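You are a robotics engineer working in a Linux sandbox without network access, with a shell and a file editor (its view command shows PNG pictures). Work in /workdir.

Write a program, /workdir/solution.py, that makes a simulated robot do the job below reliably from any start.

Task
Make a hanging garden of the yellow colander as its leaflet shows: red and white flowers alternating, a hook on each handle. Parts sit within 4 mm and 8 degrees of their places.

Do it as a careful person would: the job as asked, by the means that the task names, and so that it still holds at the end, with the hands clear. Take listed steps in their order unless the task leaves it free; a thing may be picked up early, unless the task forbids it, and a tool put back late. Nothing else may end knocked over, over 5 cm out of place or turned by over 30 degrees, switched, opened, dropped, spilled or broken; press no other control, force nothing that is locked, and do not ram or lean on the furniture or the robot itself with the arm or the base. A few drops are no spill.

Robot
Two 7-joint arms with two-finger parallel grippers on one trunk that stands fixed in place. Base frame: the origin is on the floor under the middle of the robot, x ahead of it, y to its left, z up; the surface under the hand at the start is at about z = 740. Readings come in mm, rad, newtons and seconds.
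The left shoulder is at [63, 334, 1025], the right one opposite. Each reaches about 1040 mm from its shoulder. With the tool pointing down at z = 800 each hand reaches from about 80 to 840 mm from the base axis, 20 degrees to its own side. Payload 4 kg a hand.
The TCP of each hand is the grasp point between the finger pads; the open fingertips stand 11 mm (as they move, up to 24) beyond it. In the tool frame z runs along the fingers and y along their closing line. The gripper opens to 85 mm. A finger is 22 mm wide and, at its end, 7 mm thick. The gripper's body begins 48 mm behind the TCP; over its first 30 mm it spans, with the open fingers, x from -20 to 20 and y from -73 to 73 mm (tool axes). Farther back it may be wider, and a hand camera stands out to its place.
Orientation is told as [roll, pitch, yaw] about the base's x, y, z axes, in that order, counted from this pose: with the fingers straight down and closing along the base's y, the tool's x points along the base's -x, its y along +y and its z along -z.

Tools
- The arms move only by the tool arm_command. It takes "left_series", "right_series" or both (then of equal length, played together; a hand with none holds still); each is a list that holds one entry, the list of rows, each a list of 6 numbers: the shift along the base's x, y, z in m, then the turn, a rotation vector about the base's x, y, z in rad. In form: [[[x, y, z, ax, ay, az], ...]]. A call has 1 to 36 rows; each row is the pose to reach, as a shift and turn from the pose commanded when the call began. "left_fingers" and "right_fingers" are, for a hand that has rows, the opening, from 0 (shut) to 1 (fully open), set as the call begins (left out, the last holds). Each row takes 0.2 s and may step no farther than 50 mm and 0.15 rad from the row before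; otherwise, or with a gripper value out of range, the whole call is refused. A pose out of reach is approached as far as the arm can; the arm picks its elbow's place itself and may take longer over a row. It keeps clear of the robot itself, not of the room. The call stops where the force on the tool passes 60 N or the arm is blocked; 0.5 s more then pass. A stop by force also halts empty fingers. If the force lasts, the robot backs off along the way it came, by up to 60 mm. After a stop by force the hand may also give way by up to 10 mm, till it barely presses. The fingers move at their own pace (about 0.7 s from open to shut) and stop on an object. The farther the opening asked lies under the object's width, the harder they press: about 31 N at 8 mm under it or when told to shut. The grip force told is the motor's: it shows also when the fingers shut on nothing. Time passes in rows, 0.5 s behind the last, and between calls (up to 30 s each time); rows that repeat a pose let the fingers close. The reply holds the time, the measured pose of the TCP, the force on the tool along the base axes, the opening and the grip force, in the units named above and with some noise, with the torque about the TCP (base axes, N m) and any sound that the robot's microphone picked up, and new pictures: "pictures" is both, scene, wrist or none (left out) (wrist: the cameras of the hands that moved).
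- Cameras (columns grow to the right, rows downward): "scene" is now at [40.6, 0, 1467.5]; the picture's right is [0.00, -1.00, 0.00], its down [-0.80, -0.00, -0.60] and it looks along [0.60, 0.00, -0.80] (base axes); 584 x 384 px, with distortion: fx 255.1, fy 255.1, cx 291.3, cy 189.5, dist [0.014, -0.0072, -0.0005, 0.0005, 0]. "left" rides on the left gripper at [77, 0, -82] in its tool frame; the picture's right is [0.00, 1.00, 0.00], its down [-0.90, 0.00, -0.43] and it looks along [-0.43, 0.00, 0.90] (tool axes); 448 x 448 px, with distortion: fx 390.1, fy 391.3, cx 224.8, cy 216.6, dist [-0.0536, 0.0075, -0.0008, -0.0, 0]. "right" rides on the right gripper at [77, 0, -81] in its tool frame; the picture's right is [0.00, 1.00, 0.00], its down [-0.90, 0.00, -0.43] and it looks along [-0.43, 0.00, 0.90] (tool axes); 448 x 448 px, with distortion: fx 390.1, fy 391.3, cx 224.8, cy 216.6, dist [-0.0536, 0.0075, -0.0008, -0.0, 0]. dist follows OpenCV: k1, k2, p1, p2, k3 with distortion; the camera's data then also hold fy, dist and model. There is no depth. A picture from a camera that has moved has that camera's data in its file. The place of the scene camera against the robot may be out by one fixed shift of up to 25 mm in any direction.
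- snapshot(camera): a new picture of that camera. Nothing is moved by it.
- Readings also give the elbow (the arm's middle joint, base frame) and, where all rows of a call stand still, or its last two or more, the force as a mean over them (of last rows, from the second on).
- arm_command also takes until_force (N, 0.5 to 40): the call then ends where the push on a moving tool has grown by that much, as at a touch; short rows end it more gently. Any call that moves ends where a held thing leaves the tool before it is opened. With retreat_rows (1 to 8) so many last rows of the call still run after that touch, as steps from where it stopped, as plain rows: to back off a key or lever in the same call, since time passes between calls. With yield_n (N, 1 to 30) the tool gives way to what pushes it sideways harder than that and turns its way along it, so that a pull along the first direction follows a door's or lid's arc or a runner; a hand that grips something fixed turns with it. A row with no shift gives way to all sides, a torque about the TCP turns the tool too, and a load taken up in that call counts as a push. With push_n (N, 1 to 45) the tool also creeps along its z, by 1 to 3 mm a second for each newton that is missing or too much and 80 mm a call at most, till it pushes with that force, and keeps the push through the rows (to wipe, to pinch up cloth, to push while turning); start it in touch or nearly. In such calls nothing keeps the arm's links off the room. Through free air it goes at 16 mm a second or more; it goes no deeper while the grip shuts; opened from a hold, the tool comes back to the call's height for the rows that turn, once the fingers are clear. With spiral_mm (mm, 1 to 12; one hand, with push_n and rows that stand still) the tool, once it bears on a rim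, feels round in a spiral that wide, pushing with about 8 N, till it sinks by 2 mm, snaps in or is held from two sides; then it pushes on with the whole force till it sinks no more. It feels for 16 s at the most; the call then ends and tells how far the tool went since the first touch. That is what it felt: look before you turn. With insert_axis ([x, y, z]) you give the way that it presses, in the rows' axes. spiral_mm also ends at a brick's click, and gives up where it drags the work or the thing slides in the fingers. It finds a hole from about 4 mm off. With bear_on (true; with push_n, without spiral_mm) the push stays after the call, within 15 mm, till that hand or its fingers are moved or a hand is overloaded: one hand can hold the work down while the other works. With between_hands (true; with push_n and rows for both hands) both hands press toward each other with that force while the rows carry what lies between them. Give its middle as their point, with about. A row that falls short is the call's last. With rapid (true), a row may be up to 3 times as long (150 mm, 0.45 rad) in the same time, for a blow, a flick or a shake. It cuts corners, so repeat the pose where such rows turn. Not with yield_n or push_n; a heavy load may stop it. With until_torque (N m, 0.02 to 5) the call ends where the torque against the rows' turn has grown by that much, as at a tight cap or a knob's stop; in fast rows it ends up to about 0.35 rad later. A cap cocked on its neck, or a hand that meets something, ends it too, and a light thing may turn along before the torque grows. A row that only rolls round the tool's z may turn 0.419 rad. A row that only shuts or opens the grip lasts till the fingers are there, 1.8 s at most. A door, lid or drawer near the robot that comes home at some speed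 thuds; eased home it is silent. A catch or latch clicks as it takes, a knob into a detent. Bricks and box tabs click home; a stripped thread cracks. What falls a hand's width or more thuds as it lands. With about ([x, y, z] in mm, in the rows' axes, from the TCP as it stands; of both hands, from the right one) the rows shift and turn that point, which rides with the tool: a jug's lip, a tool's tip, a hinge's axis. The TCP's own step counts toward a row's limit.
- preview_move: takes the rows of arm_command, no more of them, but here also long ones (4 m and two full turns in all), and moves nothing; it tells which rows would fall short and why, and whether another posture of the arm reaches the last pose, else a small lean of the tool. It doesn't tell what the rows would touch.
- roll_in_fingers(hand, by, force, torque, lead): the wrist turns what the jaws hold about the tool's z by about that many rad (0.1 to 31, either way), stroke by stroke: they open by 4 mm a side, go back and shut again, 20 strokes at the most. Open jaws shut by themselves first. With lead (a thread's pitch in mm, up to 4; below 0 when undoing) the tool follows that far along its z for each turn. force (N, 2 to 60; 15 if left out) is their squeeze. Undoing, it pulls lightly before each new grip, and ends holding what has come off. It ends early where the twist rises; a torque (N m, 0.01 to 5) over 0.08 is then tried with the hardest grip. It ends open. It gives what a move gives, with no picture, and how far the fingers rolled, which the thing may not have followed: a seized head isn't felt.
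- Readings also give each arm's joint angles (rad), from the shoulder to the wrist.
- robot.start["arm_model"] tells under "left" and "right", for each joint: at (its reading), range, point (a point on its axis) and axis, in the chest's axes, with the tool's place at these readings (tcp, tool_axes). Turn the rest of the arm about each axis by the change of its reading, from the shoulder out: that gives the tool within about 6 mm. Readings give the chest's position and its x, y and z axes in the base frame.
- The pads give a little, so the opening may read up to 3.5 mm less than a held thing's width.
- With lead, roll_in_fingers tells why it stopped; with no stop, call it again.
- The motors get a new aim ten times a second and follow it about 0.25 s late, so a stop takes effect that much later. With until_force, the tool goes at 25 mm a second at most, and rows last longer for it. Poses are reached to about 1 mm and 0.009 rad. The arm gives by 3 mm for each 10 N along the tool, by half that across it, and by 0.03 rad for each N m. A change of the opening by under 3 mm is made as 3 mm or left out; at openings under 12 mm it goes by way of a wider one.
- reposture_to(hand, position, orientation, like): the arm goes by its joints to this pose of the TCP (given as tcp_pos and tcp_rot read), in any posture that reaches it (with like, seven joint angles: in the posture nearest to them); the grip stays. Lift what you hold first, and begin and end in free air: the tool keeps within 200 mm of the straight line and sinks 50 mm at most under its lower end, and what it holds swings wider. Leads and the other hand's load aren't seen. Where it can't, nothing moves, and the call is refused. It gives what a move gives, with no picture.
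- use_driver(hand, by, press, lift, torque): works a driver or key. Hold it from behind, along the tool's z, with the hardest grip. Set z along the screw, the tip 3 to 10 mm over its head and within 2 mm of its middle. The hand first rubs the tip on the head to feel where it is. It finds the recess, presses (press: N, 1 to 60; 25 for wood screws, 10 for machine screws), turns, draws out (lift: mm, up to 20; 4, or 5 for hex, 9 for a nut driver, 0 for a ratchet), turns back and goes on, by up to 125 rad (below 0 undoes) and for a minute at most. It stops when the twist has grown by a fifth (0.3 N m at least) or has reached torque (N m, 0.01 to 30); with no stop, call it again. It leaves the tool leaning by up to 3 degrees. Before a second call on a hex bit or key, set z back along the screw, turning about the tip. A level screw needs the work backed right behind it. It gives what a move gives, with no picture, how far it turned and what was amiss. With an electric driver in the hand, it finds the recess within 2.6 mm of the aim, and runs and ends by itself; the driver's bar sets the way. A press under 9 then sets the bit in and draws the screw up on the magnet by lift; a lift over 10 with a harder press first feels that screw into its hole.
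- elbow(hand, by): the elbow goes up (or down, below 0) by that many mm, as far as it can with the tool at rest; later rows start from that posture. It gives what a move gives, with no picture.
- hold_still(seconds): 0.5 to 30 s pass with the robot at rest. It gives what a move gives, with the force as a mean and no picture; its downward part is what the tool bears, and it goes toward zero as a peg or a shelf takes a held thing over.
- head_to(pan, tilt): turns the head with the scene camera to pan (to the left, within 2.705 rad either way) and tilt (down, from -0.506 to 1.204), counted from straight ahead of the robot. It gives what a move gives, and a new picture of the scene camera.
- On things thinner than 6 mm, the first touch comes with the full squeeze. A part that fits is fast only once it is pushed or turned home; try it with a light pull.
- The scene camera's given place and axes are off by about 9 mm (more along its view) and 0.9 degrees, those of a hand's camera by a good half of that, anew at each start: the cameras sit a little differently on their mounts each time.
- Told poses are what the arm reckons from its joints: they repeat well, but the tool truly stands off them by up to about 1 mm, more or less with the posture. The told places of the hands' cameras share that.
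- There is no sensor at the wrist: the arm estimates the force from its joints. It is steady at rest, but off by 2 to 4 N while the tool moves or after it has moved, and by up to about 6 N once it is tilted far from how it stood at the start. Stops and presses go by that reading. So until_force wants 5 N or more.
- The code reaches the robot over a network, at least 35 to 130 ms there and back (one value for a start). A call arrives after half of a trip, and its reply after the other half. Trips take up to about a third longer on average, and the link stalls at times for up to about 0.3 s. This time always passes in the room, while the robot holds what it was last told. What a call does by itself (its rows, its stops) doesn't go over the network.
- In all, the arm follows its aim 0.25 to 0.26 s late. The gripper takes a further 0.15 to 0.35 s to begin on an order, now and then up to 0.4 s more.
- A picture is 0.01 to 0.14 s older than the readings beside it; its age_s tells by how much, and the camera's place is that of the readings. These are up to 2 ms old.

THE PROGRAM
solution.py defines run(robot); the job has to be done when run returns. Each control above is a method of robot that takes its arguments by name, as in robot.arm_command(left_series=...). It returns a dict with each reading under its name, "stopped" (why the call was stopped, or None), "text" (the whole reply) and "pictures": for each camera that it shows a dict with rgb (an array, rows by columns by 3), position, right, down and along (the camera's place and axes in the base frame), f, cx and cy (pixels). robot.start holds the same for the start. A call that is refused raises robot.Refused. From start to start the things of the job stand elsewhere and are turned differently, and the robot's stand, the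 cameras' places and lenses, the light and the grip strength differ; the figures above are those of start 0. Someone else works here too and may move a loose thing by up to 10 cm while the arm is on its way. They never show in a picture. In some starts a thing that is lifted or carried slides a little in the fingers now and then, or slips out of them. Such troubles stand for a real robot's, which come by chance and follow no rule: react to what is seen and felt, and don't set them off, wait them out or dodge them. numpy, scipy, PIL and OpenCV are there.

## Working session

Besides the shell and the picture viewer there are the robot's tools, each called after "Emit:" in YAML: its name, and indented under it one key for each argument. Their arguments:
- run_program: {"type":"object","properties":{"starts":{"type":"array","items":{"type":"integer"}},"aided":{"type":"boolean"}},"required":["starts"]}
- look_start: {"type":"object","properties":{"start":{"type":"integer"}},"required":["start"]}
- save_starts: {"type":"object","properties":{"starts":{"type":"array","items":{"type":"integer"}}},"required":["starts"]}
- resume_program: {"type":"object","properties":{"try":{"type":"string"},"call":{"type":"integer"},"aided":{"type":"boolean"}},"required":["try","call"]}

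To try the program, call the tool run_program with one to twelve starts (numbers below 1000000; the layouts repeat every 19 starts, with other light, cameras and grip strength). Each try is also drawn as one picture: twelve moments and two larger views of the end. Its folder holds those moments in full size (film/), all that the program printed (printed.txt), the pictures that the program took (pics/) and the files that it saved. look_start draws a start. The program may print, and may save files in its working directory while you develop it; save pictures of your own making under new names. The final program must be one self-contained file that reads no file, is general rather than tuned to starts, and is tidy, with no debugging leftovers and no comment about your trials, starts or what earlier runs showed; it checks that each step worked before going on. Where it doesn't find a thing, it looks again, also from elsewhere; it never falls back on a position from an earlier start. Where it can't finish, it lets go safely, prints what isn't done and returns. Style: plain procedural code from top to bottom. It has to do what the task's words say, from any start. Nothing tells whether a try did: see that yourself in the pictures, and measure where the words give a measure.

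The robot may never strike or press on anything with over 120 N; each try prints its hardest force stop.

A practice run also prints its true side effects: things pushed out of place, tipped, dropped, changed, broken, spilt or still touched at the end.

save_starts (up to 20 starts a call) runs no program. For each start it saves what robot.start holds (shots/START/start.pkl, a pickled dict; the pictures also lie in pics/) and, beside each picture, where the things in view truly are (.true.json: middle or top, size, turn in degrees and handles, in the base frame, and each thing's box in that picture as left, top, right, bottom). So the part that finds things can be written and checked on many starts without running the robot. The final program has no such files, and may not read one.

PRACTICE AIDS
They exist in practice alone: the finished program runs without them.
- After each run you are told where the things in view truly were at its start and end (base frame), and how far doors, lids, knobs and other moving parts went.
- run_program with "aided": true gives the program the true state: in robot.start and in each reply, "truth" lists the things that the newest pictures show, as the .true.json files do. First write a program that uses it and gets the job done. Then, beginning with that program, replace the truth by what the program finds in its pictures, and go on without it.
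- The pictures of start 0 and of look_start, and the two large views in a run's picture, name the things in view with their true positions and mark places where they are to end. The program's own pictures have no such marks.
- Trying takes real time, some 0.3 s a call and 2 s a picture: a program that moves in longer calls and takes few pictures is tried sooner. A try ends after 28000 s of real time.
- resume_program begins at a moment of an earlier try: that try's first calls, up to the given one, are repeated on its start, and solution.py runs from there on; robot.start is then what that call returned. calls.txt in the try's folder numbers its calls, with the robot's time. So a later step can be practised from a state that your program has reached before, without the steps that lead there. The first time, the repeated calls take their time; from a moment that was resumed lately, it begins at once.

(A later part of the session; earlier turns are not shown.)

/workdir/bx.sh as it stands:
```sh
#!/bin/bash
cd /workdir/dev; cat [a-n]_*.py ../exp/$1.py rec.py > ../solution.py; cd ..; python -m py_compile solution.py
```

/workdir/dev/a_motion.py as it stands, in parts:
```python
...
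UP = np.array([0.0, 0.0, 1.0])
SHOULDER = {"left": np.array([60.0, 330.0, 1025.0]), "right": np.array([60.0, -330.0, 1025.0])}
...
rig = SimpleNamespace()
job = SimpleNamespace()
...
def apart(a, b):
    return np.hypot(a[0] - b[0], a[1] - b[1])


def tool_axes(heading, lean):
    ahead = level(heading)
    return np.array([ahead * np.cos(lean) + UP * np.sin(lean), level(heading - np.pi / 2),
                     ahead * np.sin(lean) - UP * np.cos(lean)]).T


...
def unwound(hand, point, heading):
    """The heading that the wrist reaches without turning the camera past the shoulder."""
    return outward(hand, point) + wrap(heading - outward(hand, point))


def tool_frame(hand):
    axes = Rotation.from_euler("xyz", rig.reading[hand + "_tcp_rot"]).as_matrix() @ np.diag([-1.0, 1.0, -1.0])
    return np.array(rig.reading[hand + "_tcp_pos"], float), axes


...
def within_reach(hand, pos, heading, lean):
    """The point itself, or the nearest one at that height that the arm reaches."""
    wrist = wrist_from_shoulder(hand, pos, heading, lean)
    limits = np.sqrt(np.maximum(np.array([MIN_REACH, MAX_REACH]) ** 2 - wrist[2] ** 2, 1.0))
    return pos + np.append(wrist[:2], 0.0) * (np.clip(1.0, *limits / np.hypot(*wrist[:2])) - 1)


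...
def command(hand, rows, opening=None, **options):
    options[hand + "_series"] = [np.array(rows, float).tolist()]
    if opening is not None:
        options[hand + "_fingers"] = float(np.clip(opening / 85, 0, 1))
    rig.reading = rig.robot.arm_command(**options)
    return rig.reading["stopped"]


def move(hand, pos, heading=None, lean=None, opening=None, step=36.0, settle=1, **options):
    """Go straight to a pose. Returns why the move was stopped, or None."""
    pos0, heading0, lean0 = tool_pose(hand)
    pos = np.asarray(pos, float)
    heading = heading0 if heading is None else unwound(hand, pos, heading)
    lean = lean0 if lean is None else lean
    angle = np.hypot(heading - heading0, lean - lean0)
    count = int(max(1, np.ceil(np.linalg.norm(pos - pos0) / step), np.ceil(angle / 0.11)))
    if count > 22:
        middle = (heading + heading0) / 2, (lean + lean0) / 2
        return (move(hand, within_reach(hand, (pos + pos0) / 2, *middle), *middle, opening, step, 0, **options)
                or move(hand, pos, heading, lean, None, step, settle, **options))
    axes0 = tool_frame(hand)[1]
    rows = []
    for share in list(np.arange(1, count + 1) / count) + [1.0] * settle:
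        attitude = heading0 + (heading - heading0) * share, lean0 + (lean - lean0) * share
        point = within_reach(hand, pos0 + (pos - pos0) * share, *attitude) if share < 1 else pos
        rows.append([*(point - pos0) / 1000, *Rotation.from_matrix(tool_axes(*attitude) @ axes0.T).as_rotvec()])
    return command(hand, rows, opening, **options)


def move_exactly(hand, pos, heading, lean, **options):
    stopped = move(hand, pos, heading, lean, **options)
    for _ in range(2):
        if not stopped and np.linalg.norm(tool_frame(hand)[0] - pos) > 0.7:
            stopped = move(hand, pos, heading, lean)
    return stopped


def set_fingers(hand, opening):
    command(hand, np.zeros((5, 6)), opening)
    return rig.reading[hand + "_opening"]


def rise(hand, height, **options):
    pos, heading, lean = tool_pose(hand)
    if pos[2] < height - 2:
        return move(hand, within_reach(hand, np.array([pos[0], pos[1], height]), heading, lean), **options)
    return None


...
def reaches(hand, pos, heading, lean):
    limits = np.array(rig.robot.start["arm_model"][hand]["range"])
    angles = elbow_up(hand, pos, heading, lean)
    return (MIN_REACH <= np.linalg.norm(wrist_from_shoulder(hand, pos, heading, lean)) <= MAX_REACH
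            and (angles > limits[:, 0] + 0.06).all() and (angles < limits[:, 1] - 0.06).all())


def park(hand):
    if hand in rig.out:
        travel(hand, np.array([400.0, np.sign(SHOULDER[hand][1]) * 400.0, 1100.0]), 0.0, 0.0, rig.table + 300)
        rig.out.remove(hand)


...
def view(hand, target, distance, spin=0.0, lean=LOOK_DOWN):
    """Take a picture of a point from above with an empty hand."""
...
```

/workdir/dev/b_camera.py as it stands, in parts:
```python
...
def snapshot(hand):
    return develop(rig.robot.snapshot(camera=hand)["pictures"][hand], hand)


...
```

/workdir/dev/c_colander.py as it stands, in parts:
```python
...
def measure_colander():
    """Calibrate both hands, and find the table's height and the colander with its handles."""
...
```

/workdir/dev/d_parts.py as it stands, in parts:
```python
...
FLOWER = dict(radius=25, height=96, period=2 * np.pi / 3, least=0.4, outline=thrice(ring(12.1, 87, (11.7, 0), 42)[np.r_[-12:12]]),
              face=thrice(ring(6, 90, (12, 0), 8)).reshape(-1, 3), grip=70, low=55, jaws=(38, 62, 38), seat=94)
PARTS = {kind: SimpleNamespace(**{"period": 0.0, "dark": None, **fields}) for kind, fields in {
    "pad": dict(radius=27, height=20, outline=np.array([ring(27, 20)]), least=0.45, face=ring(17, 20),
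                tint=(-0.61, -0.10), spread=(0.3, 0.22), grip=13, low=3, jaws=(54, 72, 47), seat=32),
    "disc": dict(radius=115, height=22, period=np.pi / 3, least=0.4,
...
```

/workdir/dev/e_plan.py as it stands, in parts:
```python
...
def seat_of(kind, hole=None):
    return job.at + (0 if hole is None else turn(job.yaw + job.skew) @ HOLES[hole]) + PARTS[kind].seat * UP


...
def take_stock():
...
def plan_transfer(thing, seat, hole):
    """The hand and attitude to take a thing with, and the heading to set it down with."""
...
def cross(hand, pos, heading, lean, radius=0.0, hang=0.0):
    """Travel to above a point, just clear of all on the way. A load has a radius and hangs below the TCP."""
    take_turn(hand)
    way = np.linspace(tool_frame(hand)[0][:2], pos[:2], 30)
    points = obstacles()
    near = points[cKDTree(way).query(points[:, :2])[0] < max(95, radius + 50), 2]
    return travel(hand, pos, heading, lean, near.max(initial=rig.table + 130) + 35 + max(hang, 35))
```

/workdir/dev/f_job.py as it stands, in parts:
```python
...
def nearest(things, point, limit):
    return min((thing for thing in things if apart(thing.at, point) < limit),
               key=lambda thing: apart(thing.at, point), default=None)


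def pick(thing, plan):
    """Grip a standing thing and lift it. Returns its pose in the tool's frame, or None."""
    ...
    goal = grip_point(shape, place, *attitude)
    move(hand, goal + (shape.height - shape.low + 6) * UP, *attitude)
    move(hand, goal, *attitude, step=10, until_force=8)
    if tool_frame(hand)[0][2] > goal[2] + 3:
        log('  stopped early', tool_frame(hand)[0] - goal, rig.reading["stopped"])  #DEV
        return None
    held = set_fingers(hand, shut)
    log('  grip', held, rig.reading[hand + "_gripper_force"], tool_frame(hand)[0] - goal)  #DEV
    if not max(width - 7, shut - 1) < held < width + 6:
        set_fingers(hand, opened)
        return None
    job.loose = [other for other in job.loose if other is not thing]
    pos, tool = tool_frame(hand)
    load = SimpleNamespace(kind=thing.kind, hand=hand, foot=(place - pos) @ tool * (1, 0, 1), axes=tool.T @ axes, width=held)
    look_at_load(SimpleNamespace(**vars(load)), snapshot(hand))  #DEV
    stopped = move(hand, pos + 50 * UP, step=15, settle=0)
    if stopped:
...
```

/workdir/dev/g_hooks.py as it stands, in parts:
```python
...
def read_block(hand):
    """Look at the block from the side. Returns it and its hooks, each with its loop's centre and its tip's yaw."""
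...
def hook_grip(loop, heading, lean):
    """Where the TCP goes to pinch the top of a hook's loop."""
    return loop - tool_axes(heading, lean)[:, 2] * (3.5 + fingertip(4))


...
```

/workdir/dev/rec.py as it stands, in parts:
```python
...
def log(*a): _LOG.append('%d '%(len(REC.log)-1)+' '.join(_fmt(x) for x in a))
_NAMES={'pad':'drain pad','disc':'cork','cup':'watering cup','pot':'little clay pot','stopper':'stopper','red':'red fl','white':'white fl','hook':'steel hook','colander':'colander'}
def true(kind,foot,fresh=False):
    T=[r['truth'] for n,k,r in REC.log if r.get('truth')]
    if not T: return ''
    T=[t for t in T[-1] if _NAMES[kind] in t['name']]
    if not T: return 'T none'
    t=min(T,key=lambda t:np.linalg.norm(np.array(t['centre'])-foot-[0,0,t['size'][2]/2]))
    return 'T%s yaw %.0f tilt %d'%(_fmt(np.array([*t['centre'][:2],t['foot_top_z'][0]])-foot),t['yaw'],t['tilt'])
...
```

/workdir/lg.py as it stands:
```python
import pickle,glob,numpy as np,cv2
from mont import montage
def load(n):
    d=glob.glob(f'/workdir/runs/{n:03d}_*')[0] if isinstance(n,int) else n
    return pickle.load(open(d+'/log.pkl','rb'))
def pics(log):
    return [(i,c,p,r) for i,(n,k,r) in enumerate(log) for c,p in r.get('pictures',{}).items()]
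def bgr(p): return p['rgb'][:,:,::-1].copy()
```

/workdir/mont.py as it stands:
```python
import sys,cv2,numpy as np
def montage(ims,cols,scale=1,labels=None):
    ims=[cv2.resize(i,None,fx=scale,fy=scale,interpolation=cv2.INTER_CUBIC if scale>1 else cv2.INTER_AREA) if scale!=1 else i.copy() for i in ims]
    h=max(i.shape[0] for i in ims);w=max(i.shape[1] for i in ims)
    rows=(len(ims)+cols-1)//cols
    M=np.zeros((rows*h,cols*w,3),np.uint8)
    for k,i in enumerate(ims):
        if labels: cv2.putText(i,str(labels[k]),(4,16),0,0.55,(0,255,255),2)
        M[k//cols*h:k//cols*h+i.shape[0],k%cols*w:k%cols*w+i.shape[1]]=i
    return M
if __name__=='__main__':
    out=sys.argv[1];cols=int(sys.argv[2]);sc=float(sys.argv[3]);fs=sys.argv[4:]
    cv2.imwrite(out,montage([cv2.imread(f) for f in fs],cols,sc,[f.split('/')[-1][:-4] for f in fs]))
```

```bash
cd /workdir; f(){ echo "== $1"; awk -v a=$2 -v b=$3 '$1>=a && $1<=b' runs/015_start$1/log.txt | sed 's/stopped in row.*hand): //; s/; the commanded.*//' | cut -c1-170; }; f 6 84 125; f 8 84 150;  f 10 125 170; f 11 125 170; f 13 100 175; f 4 118 160
```

```text
== 6
84 stock ((pot, [682.0 -139.0]), (block, [735.0 -265.0]), (pot, [821.0 -233.0]), (white, [754.0 -451.0]), (pot, [508.0 -136.0]), (pot, [595.0 -209.0]), (red, [388.0 -166.
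84 pad None [711.4 298.6] left [0.0 330.0] 0.30 25.90 51.47 170.20
89   seen ([1.7 -0.5 0.0], 0.84)
91   close [-0.3 -0.2 0.0] 0.82 T[0.2 -0.9 0.9] yaw 51 tilt 0
94 STOP arm_command the held thing left the tool
94   grip 48.30 8.10 [0.3 -0.0 -0.5]
95   load [-5.3 -2.4 3.7] [0.0 -9.2 -0.0] 0.57 48.30 T[0.2 0.0 0.9] yaw 51 tilt 0
96 STOP arm_command the held thing left the tool
97   lift stopped the held thing left the tool;  [-0.6 0.0 41.2] T[0.2 0.1 0.9] yaw 49 tilt 0
101   after T[0.2 0.1 0.9] yaw 49 tilt 0
101 pad None [712.5 299.0] left [0.0 330.0] 0.30 25.90 51.47 196.50
105   seen ([0.8 0.4 0.0], 0.81)
107   close [0.0 -0.1 0.0] 0.84 T[-0.3 -1.2 0.9] yaw 49 tilt 0
110 STOP arm_command the held thing left the tool
110   grip 48.30 2.00 [-0.0 0.2 0.0]
111   load [-6.6 -1.1 6.0] [-0.0 -9.2 -0.0] 0.63 48.30 T[0.7 -0.3 1.9] yaw 48 tilt 0
116   load [1.3 -0.8 -2.1] [-0.0 6.6 0.0] 0.23 47.30 T[232.7 200.0 -174.0] yaw 43 tilt 0
116   drain ([-0.4 0.3 -0.8], -0.02)
118   load [8.7 0.2 5.1] [-0.0 5.2 -0.0] 0.27 47.30 T[233.6 199.2 -71.6] yaw 43 tilt 0
119   down [0.0 -0.2 -1.7] None (0.20, -1.10, 1.30)
122   drain ([0.4 -0.1 -0.7], -0.00)
122   seated [2.4 0.4 -8.4] 0.00 0.07 T[232.9 199.5 -31.1] yaw 43 tilt 0
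122 disc None [504.4 451.2] left [20.0 334.0] 0.30 25.84 51.33 229.50
== 8
84 stock ((block, [725.0 -249.0]), (red, [893.0 -283.0]), (red, [813.0 -380.0]), (white, [684.0 -449.0]), (pot, [332.0 -204.0]), (pot, [446.0 -138.0]), (red, [641.0 -339.
84 pad None [757.0 521.2] left [20.0 330.0] 0.30 25.84 51.29 164.90
89   seen ([0.7 0.7 0.0], 0.83)
91   close [-0.1 -0.6 0.0] 0.85 T[0.4 0.7 0.4] yaw -2 tilt 0
94   grip 45.60 2.30 [0.2 0.3 0.9]
95 pad None [757.7 521.9] left [20.0 330.0] 0.30 25.84 51.29 185.60
100   seen ([0.1 -0.2 0.0], 0.79)
102   close [0.6 -0.4 0.0] 0.86 T[-0.4 -0.3 0.4] yaw -3 tilt 0
105   grip 45.90 2.60 [0.8 0.2 1.4]
106 pad None [757.8 521.7] left [20.0 330.0] 0.30 25.84 51.29 202.70
111   seen ([1.2 -0.4 0.0], 0.82)
113   close [-5.1 -5.1 0.0] 0.00 T[69.1 11.9 0.4] yaw 7 tilt 0
113 pad None [759.0 521.2] left [20.0 330.0] 0.30 25.84 51.29 212.60
118   seen None
121 disc None [522.3 411.5] left [10.0 359.0] 0.30 26.00 50.72 220.60
125   seen ([-0.3 -0.1 0.0], 0.77)
127   close [0.1 0.3 0.0] 0.60 T[0.9 0.4 0.4] yaw -21 tilt 0
130   grip 52.10 33.90 [-0.1 0.1 0.4]
131   load [-0.1 0.3 -0.2] [0.0 -0.3 -0.0] 0.43 52.10 T[0.9 0.3 0.4] yaw -21 tilt 0
136   load [0.2 0.2 -0.2] [-0.0 -0.3 0.2] 0.37 52.10 T[0.2 -0.4 0.1] yaw -32 tilt 0
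136   drain None
142   drain ([-0.3 1.1 0.0], -0.03)
146   load [-0.1 0.2 -0.2] [-0.0 -0.4 0.1] 0.37 52.10 T[0.9 -0.8 -10.5] yaw -32 tilt 4
147   down [-34.9 67.7 61.0] None (0.00, 0.20, 0.30)
150   drain ([0.3 -1.5 -0.3], -0.01)
150   seated [-1.8 0.5 1.3] 0.00 0.19 T[-37.6 68.4 7.4] yaw -32 tilt 0
150 cup None [734.7 353.9] left [0.0 330.0] 0.30 25.93 51.38 264.60
== 10
129   drain ([-1.6 -0.6 -0.2], -0.76)
134   load [0.1 0.1 0.1] [-0.0 0.0 0.2] 0.36 51.20 T[1.3 -0.5 -5.4] yaw 63 tilt 2
135   down [-16.8 64.8 46.1] None (-0.20, 0.70, -0.40)
138   drain ([2.0 0.6 -0.8], 0.78)
138   seated [-4.5 -4.2 6.7] -3.18 0.04 T[-20.0 64.6 7.6] yaw 63 tilt 0
138 cup None [558.2 403.8] left [60.0 320.0] 0.30 24.20 49.79 248.60
145   seen ([-0.7 0.1 0.0], 0.80)
147   close [0.4 -0.4 0.0] 0.81 T[0.1 0.5 0.6] yaw -52 tilt 0
150   grip 48.30 21.50 [0.1 0.3 0.1]
151   load [1.6 -0.4 -1.5] [0.0 0.3 0.0] 0.77 48.30 T[1.0 0.5 0.6] yaw -51 tilt 1
156   load [2.5 -0.2 -1.4] [-0.0 0.8 0.0] 0.69 48.30 T[1.0 -0.2 1.6] yaw -151 tilt 1
156   garden [0.3 -0.7] 2.23 0.15
159   load [3.0 0.2 -1.1] [-0.0 1.2 0.0] 0.69 48.30 T[0.7 -0.3 0.5] yaw -152 tilt 1
160   down [0.4 -1.3 6.0] the force on the tool changed by as much as was asked
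163   garden [-1.5 2.8] 3.09 0.13
163   seated [2.9 -3.6 -1.3] 0.00 0.08 T[-3.8 -40.6 -52.4] yaw -173 tilt 40
163 pot 0 [617.0 -520.4] right [340.0 30.0] 0.30 25.96 51.54 284.90
170   seen ([1.4 3.0 0.0], 0.56)
== 11
128   load [0.7 0.2 0.1] [0.8 -0.1 -2.6] 0.32 51.30 T[-0.2 -0.2 -2.8] yaw -60 tilt 1
129   down [-3.5 15.0 28.6] None (0.80, -0.30, -0.20)
132   drain None
132   seated [-1.8 4.7 0.5] 1.59 0.08 T[-3.7 14.1 -9.7] yaw -59 tilt 6
132 cup None [761.6 430.6] left [10.0 330.0] 0.30 25.94 51.46 239.80
140   seen ([0.2 -0.1 0.0], 0.79)
142   close [-0.1 0.0 0.0] 0.81 T[-0.7 -0.5 0.3] yaw -130 tilt 0
145   grip 48.40 20.00 [-0.6 -0.2 0.2]
146   load [1.6 0.3 -1.6] [-0.0 0.3 0.0] 0.71 48.40 T[-0.6 -0.7 1.3] yaw -131 tilt 0
151   load [2.4 0.6 -1.5] [0.0 0.4 -0.0] 0.67 48.40 T[-0.4 -0.3 0.7] yaw -171 tilt 0
151   garden [-2.1 14.6] 3.66 0.19
153   load [0.3 0.2 -1.3] [-0.0 -0.6 0.0] 0.69 48.40 T[-0.8 0.6 1.3] yaw -171 tilt 0
153   garden [-0.1 0.1] 0.00 0.21
156   load [1.2 0.3 -1.9] [0.0 -0.4 -0.0] 0.69 48.40 T[-0.3 0.5 0.9] yaw -171 tilt 0
157   down [1.2 -1.0 5.3] the force on the tool changed by as much as was asked
160   garden [0.3 0.7] -0.24 0.21
160   seated [2.0 -3.8 7.4] 0.00 0.78 T[-0.8 1.7 2.3] yaw -172 tilt 8
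160 pot 3 [546.3 -98.5] left [320.0 30.0] 0.30 25.94 49.84 277.60
164   seen ([0.0 0.4 0.0], 0.59)
166   close [0.0 -0.1 0.0] 0.55 T[-2.3 1.3 0.3] yaw -66 tilt 0
169   grip 55.20 26.80 [0.5 -0.1 0.0]
170   load [-3.0 0.5 0.0] [-0.0 -2.8 -0.0] 0.48 55.20 T[-1.5 1.0 0.3] yaw -67 tilt 0
== 13
100   load [-6.7 -0.7 6.8] [-0.0 -3.5 0.0] 0.47 47.10 T[-0.3 -0.5 1.5] yaw -76 tilt 0
100   drain ([-0.2 -0.7 -0.3], -0.01)
102   load [-7.5 -0.6 5.8] [-0.0 -11.2 0.0] 0.46 47.10 T[0.4 0.1 1.3] yaw -76 tilt 0
103   down [-0.2 0.0 -0.8] None (-0.70, 1.10, 1.70)
106   drain ([0.3 0.5 -0.4], 0.03)
106   seated [0.5 -0.8 -0.7] 0.00 0.76 T[-0.2 -0.3 0.9] yaw -76 tilt 0
106 disc None [557.0 296.0] left [0.0 314.0] 0.30 25.86 51.05 200.60
112   seen ([0.6 1.2 0.0], 0.76)
114   close [-0.6 1.2 0.0] 0.58 T[0.0 -0.3 0.9] yaw 89 tilt 0
117   grip 52.10 40.10 [-0.0 -0.2 0.6]
118   load [0.3 -1.2 -0.3] [0.0 -0.2 -0.0] 0.42 52.10 T[0.0 1.0 0.9] yaw 90 tilt 0
123   load [0.5 -0.5 -0.6] [-0.0 -0.5 0.2] 0.38 52.10 T[0.1 0.2 1.1] yaw 43 tilt 0
123   drain None
129   drain ([0.4 0.7 -0.0], 0.01)
134   load [0.2 -1.1 -0.4] [-0.0 -0.5 0.2] 0.38 52.10 T[0.8 0.1 -2.7] yaw 48 tilt 2
135   down [-15.9 36.1 36.7] None (-0.20, 1.30, -0.90)
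138   drain ([-0.5 -0.8 -0.4], -0.01)
138   seated [4.1 -3.0 4.9] 1.88 0.04 T[-16.1 37.8 7.9] yaw 48 tilt 0
138 cup None [741.9 298.5] left [0.0 330.0] 0.30 25.91 51.37 247.60
146   seen ([0.4 1.6 0.0], 0.78)
148   close [0.2 0.3 0.0] 0.82 T[0.5 -0.4 0.9] yaw -100 tilt 0
151   grip 49.00 40.40 [-0.2 -0.0 0.3]
152   load [-1.1 -0.6 -1.2] [-0.0 -1.3 0.0] 0.83 49.00 T[0.5 0.4 0.9] yaw -100 tilt 0
154 STOP arm_command the held thing left the tool
155   carry stopped the held thing left the tool
== 4
122   seen ([0.0 0.5 0.0], 0.74)
124   close [-0.2 -0.4 0.0] 0.49 T[1.3 0.7 1.0] yaw 137 tilt 0
127   grip 52.00 31.50 [0.2 -0.3 0.1]
128   load [-0.0 -0.1 -0.4] [-0.0 0.0 0.1] 0.41 52.00 T[1.2 1.0 1.0] yaw 137 tilt 0
130 STOP arm_command the held thing left the tool
131   carry stopped the held thing left the tool
143 disc None [481.5 463.8] left [20.0 4.0] 0.30 25.92 50.54 255.40
147   seen ([0.1 0.4 0.0], 0.74)
149   close [-0.5 -0.2 0.0] 0.50 T[1.9 1.0 1.0] yaw 137 tilt 0
152   grip 52.00 31.20 [0.1 -0.2 0.6]
153   load [0.1 -1.1 -0.5] [0.0 -0.3 -0.0] 0.41 52.00 T[0.8 2.2 1.0] yaw 137 tilt 0
158   load [-0.1 -0.1 -0.2] [-0.0 -0.3 0.0] 0.36 52.00 T[2.1 -0.5 0.8] yaw 121 tilt 0
158   drain ([-0.1 -0.3 -0.8], 0.01)
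160   load [-0.1 -0.4 -0.7] [-0.0 -0.2 0.2] 0.33 52.00 T[1.4 0.2 0.5] yaw 121 tilt 0
```

```bash
cd /workdir; python - <<'E'
import re,glob,numpy as np
for s in (1,3,4,5,6,7,9,11,12):
    kind=None
    for l in open(f'runs/015_start{s}/log.txt'):
        m=re.match(r'(\d+) (red|white|pot|pad|cup|disc|stopper|hook) ',l)
        if m: kind=m[2]; n=0
        m=re.match(r'(\d+)   load (\[.*?\]) (\[.*?\]) (\S+) (\S+) T\[(.*?)\] yaw (\S+) tilt (\S+)',l)
        if m:
            n+=1; T=np.array(m[6].split(),float)
            if (np.abs(T).max()>3 or int(m[8])>2) and np.abs(T).max()<40: print(s,kind,n,l.strip()[:130])
E
for s in 1 5 6 7 9 11 12; do echo == $s; grep -E "^[0-9]+ +(colander T|slot|shown|handle|hung|block)" runs/015_start$s/log.txt | grep -E "shown|handle|hung" | cut -c1-150; done
```

```text
1 pot 2 254   load [-7.0 -0.7 4.5] [-0.0 -3.8 0.0] 0.46 53.30 T[-0.2 2.3 -6.3] yaw -70 tilt 0
1 pot 3 257   load [-8.6 -0.6 4.8] [-0.0 -5.3 0.0] 0.47 53.30 T[-1.0 1.5 -5.8] yaw -70 tilt 0
== 1
518   shown [2.7 0.0 3.0] [-0.0 3.0 -0.0] 0.34 T[256.0 -174.1 -286.2] yaw -92 tilt 3
522   handle [-0.6 0.8 0.0] 0.33 T[239.5 -471.5 -220.6] yaw -92 tilt 3
536   hung T[227.9 -458.2 -75.9] yaw -92 tilt 3 T[-1.9 0.9 0.8] yaw -81 tilt 0
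561   shown [0.2 0.0 4.5] [-0.0 0.7 0.0] 0.36 T[0.7 -0.2 -40.1] yaw 0 tilt 3
565   handle [-2.3 1.8 0.0] 0.35 T[0.4 -1.2 2.5] yaw -81 tilt 3
581   hung T[0.0 2.7 -0.9] yaw -81 tilt 4 T[-1.2 1.5 0.8] yaw -81 tilt 0
== 5
487   shown [-3.7 0.0 0.5] [0.0 -5.3 -0.0] 0.38 T[-0.4 0.3 -41.1] yaw -180 tilt 1
491   handle [-0.6 1.0 0.0] 0.34 T[-0.3 0.1 1.0] yaw 178 tilt 1
506   hung T[-2.2 -0.0 -0.8] yaw 177 tilt 4 T[-1.7 -2.8 0.9] yaw -3 tilt 0
531   shown [4.5 0.0 0.2] [-0.0 6.6 0.0] 0.29 T none
535   handle [-2.3 1.2 0.0] 0.30 T none
549   hung T none T[-1.2 -2.9 0.9] yaw -3 tilt 0
== 6
509   shown [3.8 0.0 2.0] [-0.0 1.9 -0.0] 0.30 T[233.1 -112.0 -285.5] yaw -80 tilt 3
514   handle [0.1 -2.2 0.0] 0.34 T[321.5 -475.5 -220.5] yaw -80 tilt 3
530   hung T[312.2 -455.7 -75.8] yaw -80 tilt 3 T[1.9 -1.2 0.9] yaw 115 tilt 0
556   shown [-1.2 0.0 0.3] [0.0 -1.3 -0.0] 0.33 T[-0.3 0.2 -40.6] yaw 0 tilt 0
560   handle [-1.5 -2.1 0.0] 0.36 T[-0.4 0.5 1.4] yaw -64 tilt 0
576   hung T[1.5 -0.9 -0.8] yaw -64 tilt 4 T[1.0 -0.3 0.9] yaw 115 tilt 0
== 7
479   shown [3.0 0.0 3.6] [-0.0 2.6 0.0] 0.34 T[231.1 -146.4 -286.4] yaw -104 tilt 3
483   handle [1.1 -1.8 0.0] 0.30 T[206.1 -446.0 -221.6] yaw -104 tilt 3
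497   hung T[173.6 -457.5 -76.5] yaw -104 tilt 3 T[-2.5 -1.1 0.3] yaw -93 tilt 0
522   shown [0.6 0.0 0.8] [-0.0 1.6 -0.0] 0.43 T[-1.1 -0.2 -41.0] yaw 180 tilt 1
526   handle [-0.8 0.8 0.0] 0.38 T[-0.4 -1.2 1.4] yaw -93 tilt 1
541   hung T[0.3 0.2 -1.5] yaw -93 tilt 3 T[-1.6 -1.2 0.3] yaw -93 tilt 0
== 9
505   shown [-3.6 0.0 -1.0] [0.0 -6.1 -0.0] 0.31 T[-0.6 0.3 -40.9] yaw 180 tilt 1
509   handle [0.8 0.5 0.0] 0.30 T[-1.1 0.5 1.2] yaw 164 tilt 0
523   hung T[1.3 -0.5 -0.7] yaw 164 tilt 3 T[-0.2 -0.3 1.1] yaw 165 tilt 0
549   shown [2.0 0.0 2.6] [-0.0 4.2 0.0] 0.34 T none
553   handle [-2.5 -3.1 0.0] 0.27 T none
567   hung T none T[-1.8 -0.7 1.1] yaw 165 tilt 0
== 11
498   shown [-2.4 0.0 0.6] [0.0 -6.9 -0.0] 0.41 T[0.9 -0.2 -41.9] yaw -180 tilt 1
503   handle [0.5 1.7 0.0] 0.31 T[0.5 -0.2 0.8] yaw -180 tilt 0
518   hung T[1.5 0.3 -1.4] yaw -180 tilt 1 T[0.9 -6.2 0.3] yaw 176 tilt 0
540   shown [2.9 0.0 0.2] [-0.0 8.8 -0.0] 0.36 T[-166.6 243.6 -211.7] yaw -180 tilt 1
544   handle [-0.6 -3.0 0.0] 0.17 T[-265.9 22.4 -146.8] yaw -180 tilt 1
558   hung T[-274.1 -3.8 -1.4] yaw -180 tilt 1 T[-0.5 -8.3 0.3] yaw 176 tilt 0
== 12
531   shown [2.4 0.0 2.6] [0.0 -0.8 -0.0] 0.36 T[258.9 -288.0 -286.3] yaw -92 tilt 3
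535   handle [-3.7 -0.6 0.0] 0.35 T[214.2 -532.3 -220.9] yaw -92 tilt 3
549   hung T[214.3 -509.9 -76.2] yaw -92 tilt 3 T[-1.4 1.7 0.5] yaw -90 tilt 0
574   shown [0.8 0.0 2.6] [0.0 -0.2 -0.0] 0.36 T[0.8 -0.2 -41.3] yaw -1 tilt 1
578   handle [1.0 1.4 0.0] 0.39 T[1.6 -0.2 0.8] yaw -90 tilt 0
592   hung T[0.6 1.2 -1.2] yaw -90 tilt 1 T[-1.7 1.6 0.5] yaw -90 tilt 0
```

```bash
cd /workdir; grep -c "drain None" runs/015_start*/log.txt | tr '\n' ' '; python - <<'E'
from lg import *
import re
ims=[];lab=[]
for s in (1,3,5,6,8,10,13,9):
    L=load(f'runs/015_start{s}'); P={i:p for i,c,p,r in pics(L)}
    txt=open(f'runs/015_start{s}/log.txt').read()
    m=re.search(r'disc None.*?\n(\d+)   drain (\S+)',txt,re.S); i=int(m[1])
    ims.append(bgr(P[i])); lab.append(f'{s}:{i} {m[2]}')
cv2.imwrite('v/a.png',montage(ims,4,0.8,lab))
E
```

```text
runs/015_start1/log.txt:1 runs/015_start10/log.txt:1 runs/015_start11/log.txt:2 runs/015_start12/log.txt:1 runs/015_start13/log.txt:1 runs/015_start3/log.txt:1 runs/015_start4/log.txt:1 runs/015_start5/log.txt:1 runs/015_start6/log.txt:1 runs/015_start7/log.txt:1 runs/015_start8/log.txt:1 runs/015_start9/log.txt:1 
```

View /workdir/v/a.png

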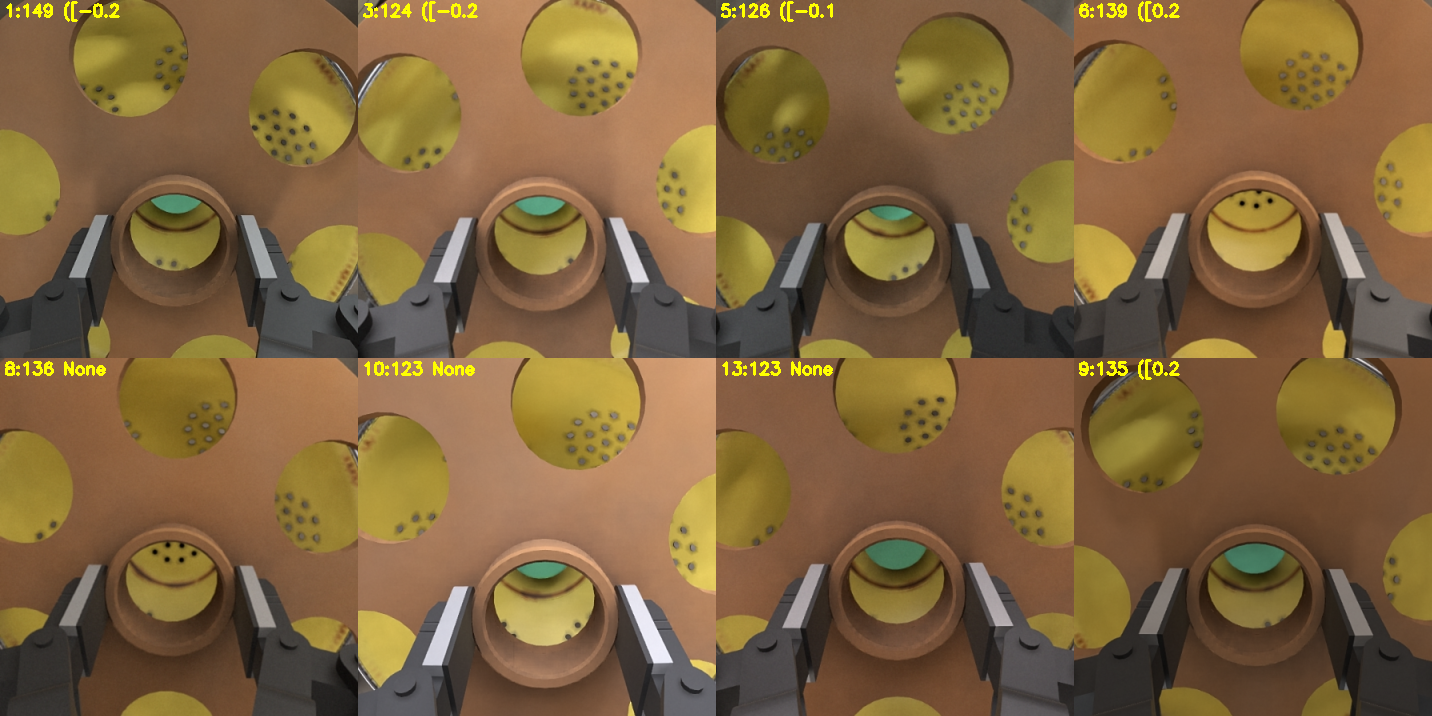

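```bash
cd /workdir; python - <<'E'
p='dev/a_motion.py'; s=open(p).read()
old=s[s.index("    if count > 22:"):s.index("    axes0 = tool_frame(hand)[1]")]
s=s.replace(old,'')
s=s.replace('''    axes0 = tool_frame(hand)[1]
    rows = []
    for share in list(np.arange(1, count + 1) / count) + [1.0] * settle:
        attitude = heading0 + (heading - heading0) * share, lean0 + (lean - lean0) * share
        point = within_reach(hand, pos0 + (pos - pos0) * share, *attitude) if share < 1 else pos
        rows.append([*(point - pos0) / 1000, *Rotation.from_matrix(tool_axes(*attitude) @ axes0.T).as_rotvec()])
    return command(hand, rows, opening, **options)
''','''    shares = list(np.arange(1, count + 1) / count) + [1.0] * settle
    for first in range(0, len(shares), 24):
        here, axes = tool_frame(hand)
        rows = []
        for share in shares[first:first + 24]:
            attitude = heading0 + (heading - heading0) * share, lean0 + (lean - lean0) * share
            point = within_reach(hand, pos0 + (pos - pos0) * share, *attitude) if share < 1 else pos
            rows.append([*(point - here) / 1000, *Rotation.from_matrix(tool_axes(*attitude) @ axes.T).as_rotvec()])
        if command(hand, rows, opening, **options):
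            break
    return rig.reading["stopped"]
''')
s=s.replace('''def set_fingers(hand, opening):
    command(hand, np.zeros((5, 6)), opening)
    return rig.reading[hand + "_opening"]
''','''def set_fingers(hand, opening):
    """Ask for an opening, and return what it is once the fingers have come to rest."""
    command(hand, np.zeros((5, 6)), opening)
    for _ in range(4):
        before = rig.reading[hand + "_opening"]
        command(hand, np.zeros((1, 6)))
        if abs(rig.reading[hand + "_opening"] - before) < 0.8:
            break
    return rig.reading[hand + "_opening"]
''')
open(p,'w').write(s)
p='dev/d_parts.py'; s=open(p).read()
s=s.replace("jaws=(38, 62, 38)","jaws=(46, 64, 44)").replace("grip=13, low=3, jaws=(54, 72, 47)","grip=13, low=5, jaws=(54, 72, 41)")
open(p,'w').write(s)
p='dev/f_job.py'; s=open(p).read()
s=s.replace("if not max(width - 7, shut - 1) < held < width + 6:","if not (shut - 3 if thing.kind in ('pad', 'red', 'white') else width - 7) < held < width + 6:")
open(p,'w').write(s)
E
cat > exp/e3.py <<'E'
def run(robot):
    rig.robot, rig.reading, rig.out = robot, robot.start, {"left", "right"}
    rig.table = 740.0
    rig.mount = {hand: np.zeros(6) for hand in SHOULDER}
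    rig.grey = {hand: np.zeros(2) for hand in SHOULDER}
    job.loose, job.done, job.skew = [], [], 0.0
    measure_colander(); take_stock()
    rng=np.random.default_rng(int(job.at[0]*10))
    def look(hand,at,kind,h):
        set_fingers(hand,85)
        for d,spin,lean in ((450,0,0.44),(300,rng.uniform(-1.5,1.5),0.44),(300,rng.uniform(-1,1),0.3)):
            cam=view(hand,at,d,spin,lean)
            T=[t for t in REC.log[-1][2].get('truth',[]) if _NAMES[kind] in t['name']]
            T=[t for t in T if not any(apart(t['centre'],o.at)<12 for o in job.loose)]
            if T:
                t=min(T,key=lambda t:apart(t['centre'],at)); 
                if d==450: log('drop',kind,h,np.array(t['centre'])-at,t['yaw'],t['tilt'],t['size'],t['foot_top_z'])
                at=np.array([*t['centre'][:2],rig.table]); log('pic',kind,t['centre'],t['yaw'],t['tilt'])
        return at
    things=[t for k in ('cup','stopper','pad') for t in job.loose if t.kind==k]+[t for t in job.loose if t.kind=='pot'][:3]+[t for t in job.loose if t.kind=='red'][:2]+[t for t in job.loose if t.kind=='white'][:2]
    for thing in things:
        thing=nearest([t for t in job.loose if t.kind==thing.kind],thing.at,20)
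        plan=thing and plan_transfer(thing,seat_of(thing.kind,0),0)
        if not plan or plan.take_merit<10: continue
        load=pick(thing,plan)
        if not load: continue
        h=rng.uniform(0,130); pos=tool_frame(plan.hand)[0]
        if h>15: move(plan.hand,within_reach(plan.hand,pos+h*UP,plan.heading,plan.lean))
        pos=tool_frame(plan.hand)[0]
        log('held',true(thing.kind,pos) if snapshot(plan.hand) else 0,rig.reading[plan.hand+'_opening'])
        move(plan.hand,within_reach(plan.hand,pos+110*UP,plan.heading,plan.lean),opening=85,step=25)
        look(plan.hand,thing.at,thing.kind,h+70)
    block,hooks=read_block("right")
    for hook in hooks:
        hand="right"; heading=unwound(hand,hook.at,hook.yaw); lean=0.0
        goal=hook_grip(hook.at,heading,lean)
        if not reaches(hand,goal+35*UP,heading,lean): continue
        set_fingers(hand,25); cross(hand,goal,heading,lean); move_exactly(hand,goal+20*UP,heading,lean); move(hand,goal,step=5,until_force=8)
        set_fingers(hand,0); h=rng.uniform(35,150); move(hand,goal+35*UP,step=8); rise(hand,goal[2]+h)
        move(hand,within_reach(hand,tool_frame(hand)[0]+80*UP,heading,lean),opening=30,step=25)
        look(hand,hook.at*(1,1,0)+rig.table*UP,'hook',h)
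    park("left"); park("right")
E
./bx.sh e3
```

```text
(no output)
```

Emit:
run_program:
  starts: [6,8,14,17]
  aided: true

```text
start 6: the program ran to its end; ended at 673 s after 429 calls; force stops 0; side effects: none; picture: runs/018_start6/film.png
truly, at the start (base frame, mm): yellow colander middle [481.0, 99.0, 805.0], turned 115.0 degrees; blue cup stopper middle [704.0, 38.0, 756.0], turned -156.0 degrees; cork pot disc middle [506.0, 450.0, 751.0], turned 100.0 degrees; clay watering cup middle [737.0, 135.0, 780.0], turned 52.0 degrees; round drain pad middle [713.0, 297.0, 750.0], turned 51.0 degrees; white flower plug middle [756.0, -451.0, 788.0], turned -115.0 degrees; red flower plug middle [391.0, -166.0, 788.0], turned 17.0 degrees; little clay pot middle [511.0, -139.0, 767.0], turned -18.0 degrees; white flower plug middle [440.0, -363.0, 788.0], turned 13.0 degrees; little clay pot middle [680.0, -137.0, 767.0], turned -63.0 degrees; red flower plug middle [551.0, -430.0, 788.0], turned 172.0 degrees; little clay pot middle [484.0, -281.0, 767.0], turned 154.0 degrees; large steel hook middle [733.0, -232.0, 770.0], turned -80.0 degrees; little clay pot middle [822.0, -234.0, 767.0], turned 90.0 degrees; red flower plug middle [744.0, -47.0, 788.0], turned -8.0 degrees; little clay pot middle [629.0, -357.0, 767.0], turned 82.0 degrees
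truly, at the end (base frame, mm): yellow colander middle [481.0, 99.0, 805.0], turned 115.0 degrees; blue cup stopper middle [703.0, -98.0, 757.0], turned -148.0 degrees; cork pot disc middle [506.0, 450.0, 751.0], turned 100.0 degrees; clay watering cup middle [684.0, 204.0, 762.0], turned -179.0 degrees; round drain pad middle [717.0, 302.0, 750.0], turned 43.0 degrees; white flower plug middle [881.0, -516.0, 762.0], turned -157.0 degrees; red flower plug middle [307.0, -133.0, 762.0], turned 51.0 degrees; little clay pot middle [538.0, -161.0, 763.0], turned -8.0 degrees; white flower plug middle [440.0, -363.0, 788.0], turned 13.0 degrees; little clay pot middle [708.0, -151.0, 763.0], turned -100.0 degrees; red flower plug middle [630.0, -406.0, 762.0], turned 98.0 degrees; little clay pot middle [484.0, -281.0, 767.0], turned 154.0 degrees; large steel hook middle [733.0, -233.0, 770.0], turned -78.0 degrees; little clay pot middle [778.0, -221.0, 763.0], turned 45.0 degrees; red flower plug middle [744.0, -47.0, 788.0], turned -8.0 degrees; little clay pot middle [629.0, -357.0, 767.0], turned 82.0 degrees

start 8: the program ran to its end; ended at 680 s after 429 calls; force stops 0; side effects: none; picture: runs/018_start8/film.png
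truly, at the start (base frame, mm): yellow colander middle [565.0, 90.0, 805.0], turned -92.0 degrees; blue cup stopper middle [752.0, 276.0, 756.0], turned 129.0 degrees; cork pot disc middle [523.0, 412.0, 751.0], turned -21.0 degrees; clay watering cup middle [735.0, 355.0, 780.0], turned 94.0 degrees; round drain pad middle [758.0, 522.0, 750.0], turned -2.0 degrees; white flower plug middle [415.0, -329.0, 788.0], turned -79.0 degrees; red flower plug middle [812.0, -382.0, 788.0], turned 75.0 degrees; little clay pot middle [332.0, -206.0, 767.0], turned -111.0 degrees; white flower plug middle [684.0, -451.0, 788.0], turned -173.0 degrees; little clay pot middle [539.0, -229.0, 767.0], turned -173.0 degrees; red flower plug middle [639.0, -340.0, 788.0], turned -58.0 degrees; little clay pot middle [445.0, -140.0, 767.0], turned -162.0 degrees; large steel hook middle [733.0, -220.0, 770.0], turned -103.0 degrees; little clay pot middle [702.0, -108.0, 767.0], turned 78.0 degrees; red flower plug middle [893.0, -284.0, 788.0], turned -49.0 degrees; little clay pot middle [519.0, -312.0, 767.0], turned 169.0 degrees
truly, at the end (base frame, mm): yellow colander middle [565.0, 90.0, 805.0], turned -92.0 degrees; cork pot disc middle [523.0, 412.0, 751.0], turned -21.0 degrees; clay watering cup middle [812.0, 363.0, 762.0], turned 36.0 degrees; round drain pad middle [754.0, 528.0, 750.0], turned -11.0 degrees; white flower plug middle [415.0, -329.0, 788.0], turned -79.0 degrees; red flower plug middle [812.0, -383.0, 788.0], turned 74.0 degrees; little clay pot middle [246.0, -101.0, 763.0], turned 98.0 degrees; white flower plug middle [804.0, -488.0, 762.0], turned 101.0 degrees; little clay pot middle [539.0, -229.0, 767.0], turned -173.0 degrees; red flower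 plug middle [658.0, -398.0, 762.0], turned -112.0 degrees; little clay pot middle [395.0, -218.0, 763.0], turned 24.0 degrees; little clay pot middle [702.0, -108.0, 767.0], turned 78.0 degrees; red flower plug middle [932.0, -378.0, 762.0], turned -40.0 degrees; little clay pot middle [611.0, -375.0, 767.0], turned -73.0 degrees; little clay pot middle [613.0, -130.0, 767.0], turned -98.0 degrees; white flower plug middle [664.0, -306.0, 762.0], turned -6.0 degrees

start 14: the program ran to its end; ended at 348 s after 223 calls; force stops 0; side effects: none; picture: runs/018_start14/film.png
truly, at the start (base frame, mm): yellow colander middle [547.0, 21.0, 805.0], turned 157.0 degrees; blue cup stopper middle [746.0, 313.0, 756.0], turned 39.0 degrees; cork pot disc middle [450.0, 348.0, 751.0], turned 105.0 degrees; clay watering cup middle [717.0, 398.0, 780.0], turned 44.0 degrees; round drain pad middle [920.0, 374.0, 750.0], turned -57.0 degrees; white flower plug middle [585.0, -509.0, 788.0], turned -178.0 degrees; red flower plug middle [502.0, -313.0, 788.0], turned -80.0 degrees; little clay pot middle [397.0, -322.0, 767.0], turned 147.0 degrees; white flower plug middle [636.0, -296.0, 788.0], turned -141.0 degrees; little clay pot middle [830.0, -476.0, 767.0], turned -12.0 degrees; red flower plug middle [924.0, -330.0, 788.0], turned -39.0 degrees; little clay pot middle [493.0, -197.0, 767.0], turned -102.0 degrees; large steel hook middle [769.0, -281.0, 770.0], turned -96.0 degrees; little clay pot middle [684.0, -214.0, 767.0], turned -88.0 degrees; red flower plug middle [494.0, -462.0, 788.0], turned 28.0 degrees; little clay pot middle [383.0, -427.0, 767.0], turned -97.0 degrees
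truly, at the end (base frame, mm): yellow colander middle [547.0, 21.0, 805.0], turned 157.0 degrees; blue cup stopper middle [742.0, 322.0, 757.0], turned 52.0 degrees; cork pot disc middle [450.0, 348.0, 751.0], turned 105.0 degrees; clay watering cup middle [688.0, 335.0, 762.0], turned 171.0 degrees; round drain pad middle [921.0, 378.0, 750.0], turned -71.0 degrees; white flower plug middle [585.0, -509.0, 788.0], turned -178.0 degrees; red flower plug middle [502.0, -313.0, 788.0], turned -80.0 degrees; little clay pot middle [397.0, -322.0, 767.0], turned 147.0 degrees; white flower plug middle [636.0, -296.0, 788.0], turned -141.0 degrees; little clay pot middle [844.0, -651.0, 763.0], turned -133.0 degrees; red flower plug middle [924.0, -330.0, 788.0], turned -39.0 degrees; little clay pot middle [493.0, -197.0, 767.0], turned -102.0 degrees; little clay pot middle [707.0, -217.0, 763.0], turned -98.0 degrees; red flower plug middle [494.0, -462.0, 788.0], turned 28.0 degrees; little clay pot middle [383.0, -427.0, 767.0], turned -97.0 degrees; little clay pot middle [603.0, -206.0, 767.0], turned -126.0 degrees
Traceback (most recent call last):
  File "solution.py", line 1146, in run
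    try: _run(REC)
         ~~~~^^^^^
  File "solution.py", line 1100, in run
    look(plan.hand,thing.at,thing.kind,h+70)
    ~~~~^^^^^^^^^^^^^^^^^^^^^^^^^^^^^^^^^^^^
  File "solution.py", line 1080, in look
    cam=view(hand,at,d,spin,lean)
  File "solution.py", line 207, in view
    raise RuntimeError("the %s arm was stopped on its way" % hand)
RuntimeError: the right arm was stopped on its way

start 17: the program ran to its end; ended at 671 s after 407 calls; force stops 0; side effects: none; picture: runs/018_start17/film.png
truly, at the start (base frame, mm): yellow colander middle [439.0, -29.0, 805.0], turned 178.0 degrees; blue cup stopper middle [697.0, 15.0, 756.0], turned -13.0 degrees; cork pot disc middle [514.0, 320.0, 751.0], turned 124.0 degrees; clay watering cup middle [815.0, 321.0, 780.0], turned 21.0 degrees; round drain pad middle [824.0, 414.0, 750.0], turned 39.0 degrees; red flower plug middle [403.0, -467.0, 788.0], turned -116.0 degrees; little clay pot middle [551.0, -230.0, 767.0], turned -66.0 degrees; white flower plug middle [479.0, -538.0, 788.0], turned 170.0 degrees; little clay pot middle [561.0, -421.0, 767.0], turned -22.0 degrees; red flower plug middle [646.0, -445.0, 788.0], turned -155.0 degrees; little clay pot middle [451.0, -223.0, 767.0], turned -2.0 degrees; large steel hook middle [763.0, -307.0, 770.0], turned -101.0 degrees; little clay pot middle [888.0, -334.0, 767.0], turned -33.0 degrees; red flower plug middle [432.0, -363.0, 788.0], turned -68.0 degrees; little clay pot middle [644.0, -84.0, 767.0], turned -71.0 degrees; little clay pot middle [633.0, -191.0, 767.0], turned 177.0 degrees
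truly, at the end (base frame, mm): yellow colander middle [439.0, -29.0, 805.0], turned 178.0 degrees; blue cup stopper middle [780.0, 136.0, 757.0], turned -40.0 degrees; cork pot disc middle [514.0, 320.0, 751.0], turned 124.0 degrees; clay watering cup middle [793.0, 260.0, 762.0], turned 5.0 degrees; round drain pad middle [808.0, 494.0, 750.0], turned 50.0 degrees; white flower plug middle [873.0, -407.0, 762.0], turned 126.0 degrees; red flower plug middle [468.0, -448.0, 761.0], turned -85.0 degrees; little clay pot middle [650.0, -278.0, 767.0], turned -154.0 degrees; white flower plug middle [479.0, -538.0, 788.0], turned 170.0 degrees; little clay pot middle [561.0, -421.0, 767.0], turned -22.0 degrees; red flower plug middle [761.0, -476.0, 762.0], turned -114.0 degrees; little clay pot middle [485.0, -179.0, 763.0], turned -98.0 degrees; little clay pot middle [819.0, -336.0, 763.0], turned -160.0 degrees; red flower plug middle [432.0, -363.0, 788.0], turned -68.0 degrees; little clay pot middle [644.0, -84.0, 767.0], turned -71.0 degrees; little clay pot middle [633.0, -191.0, 767.0], turned 177.0 degrees
```

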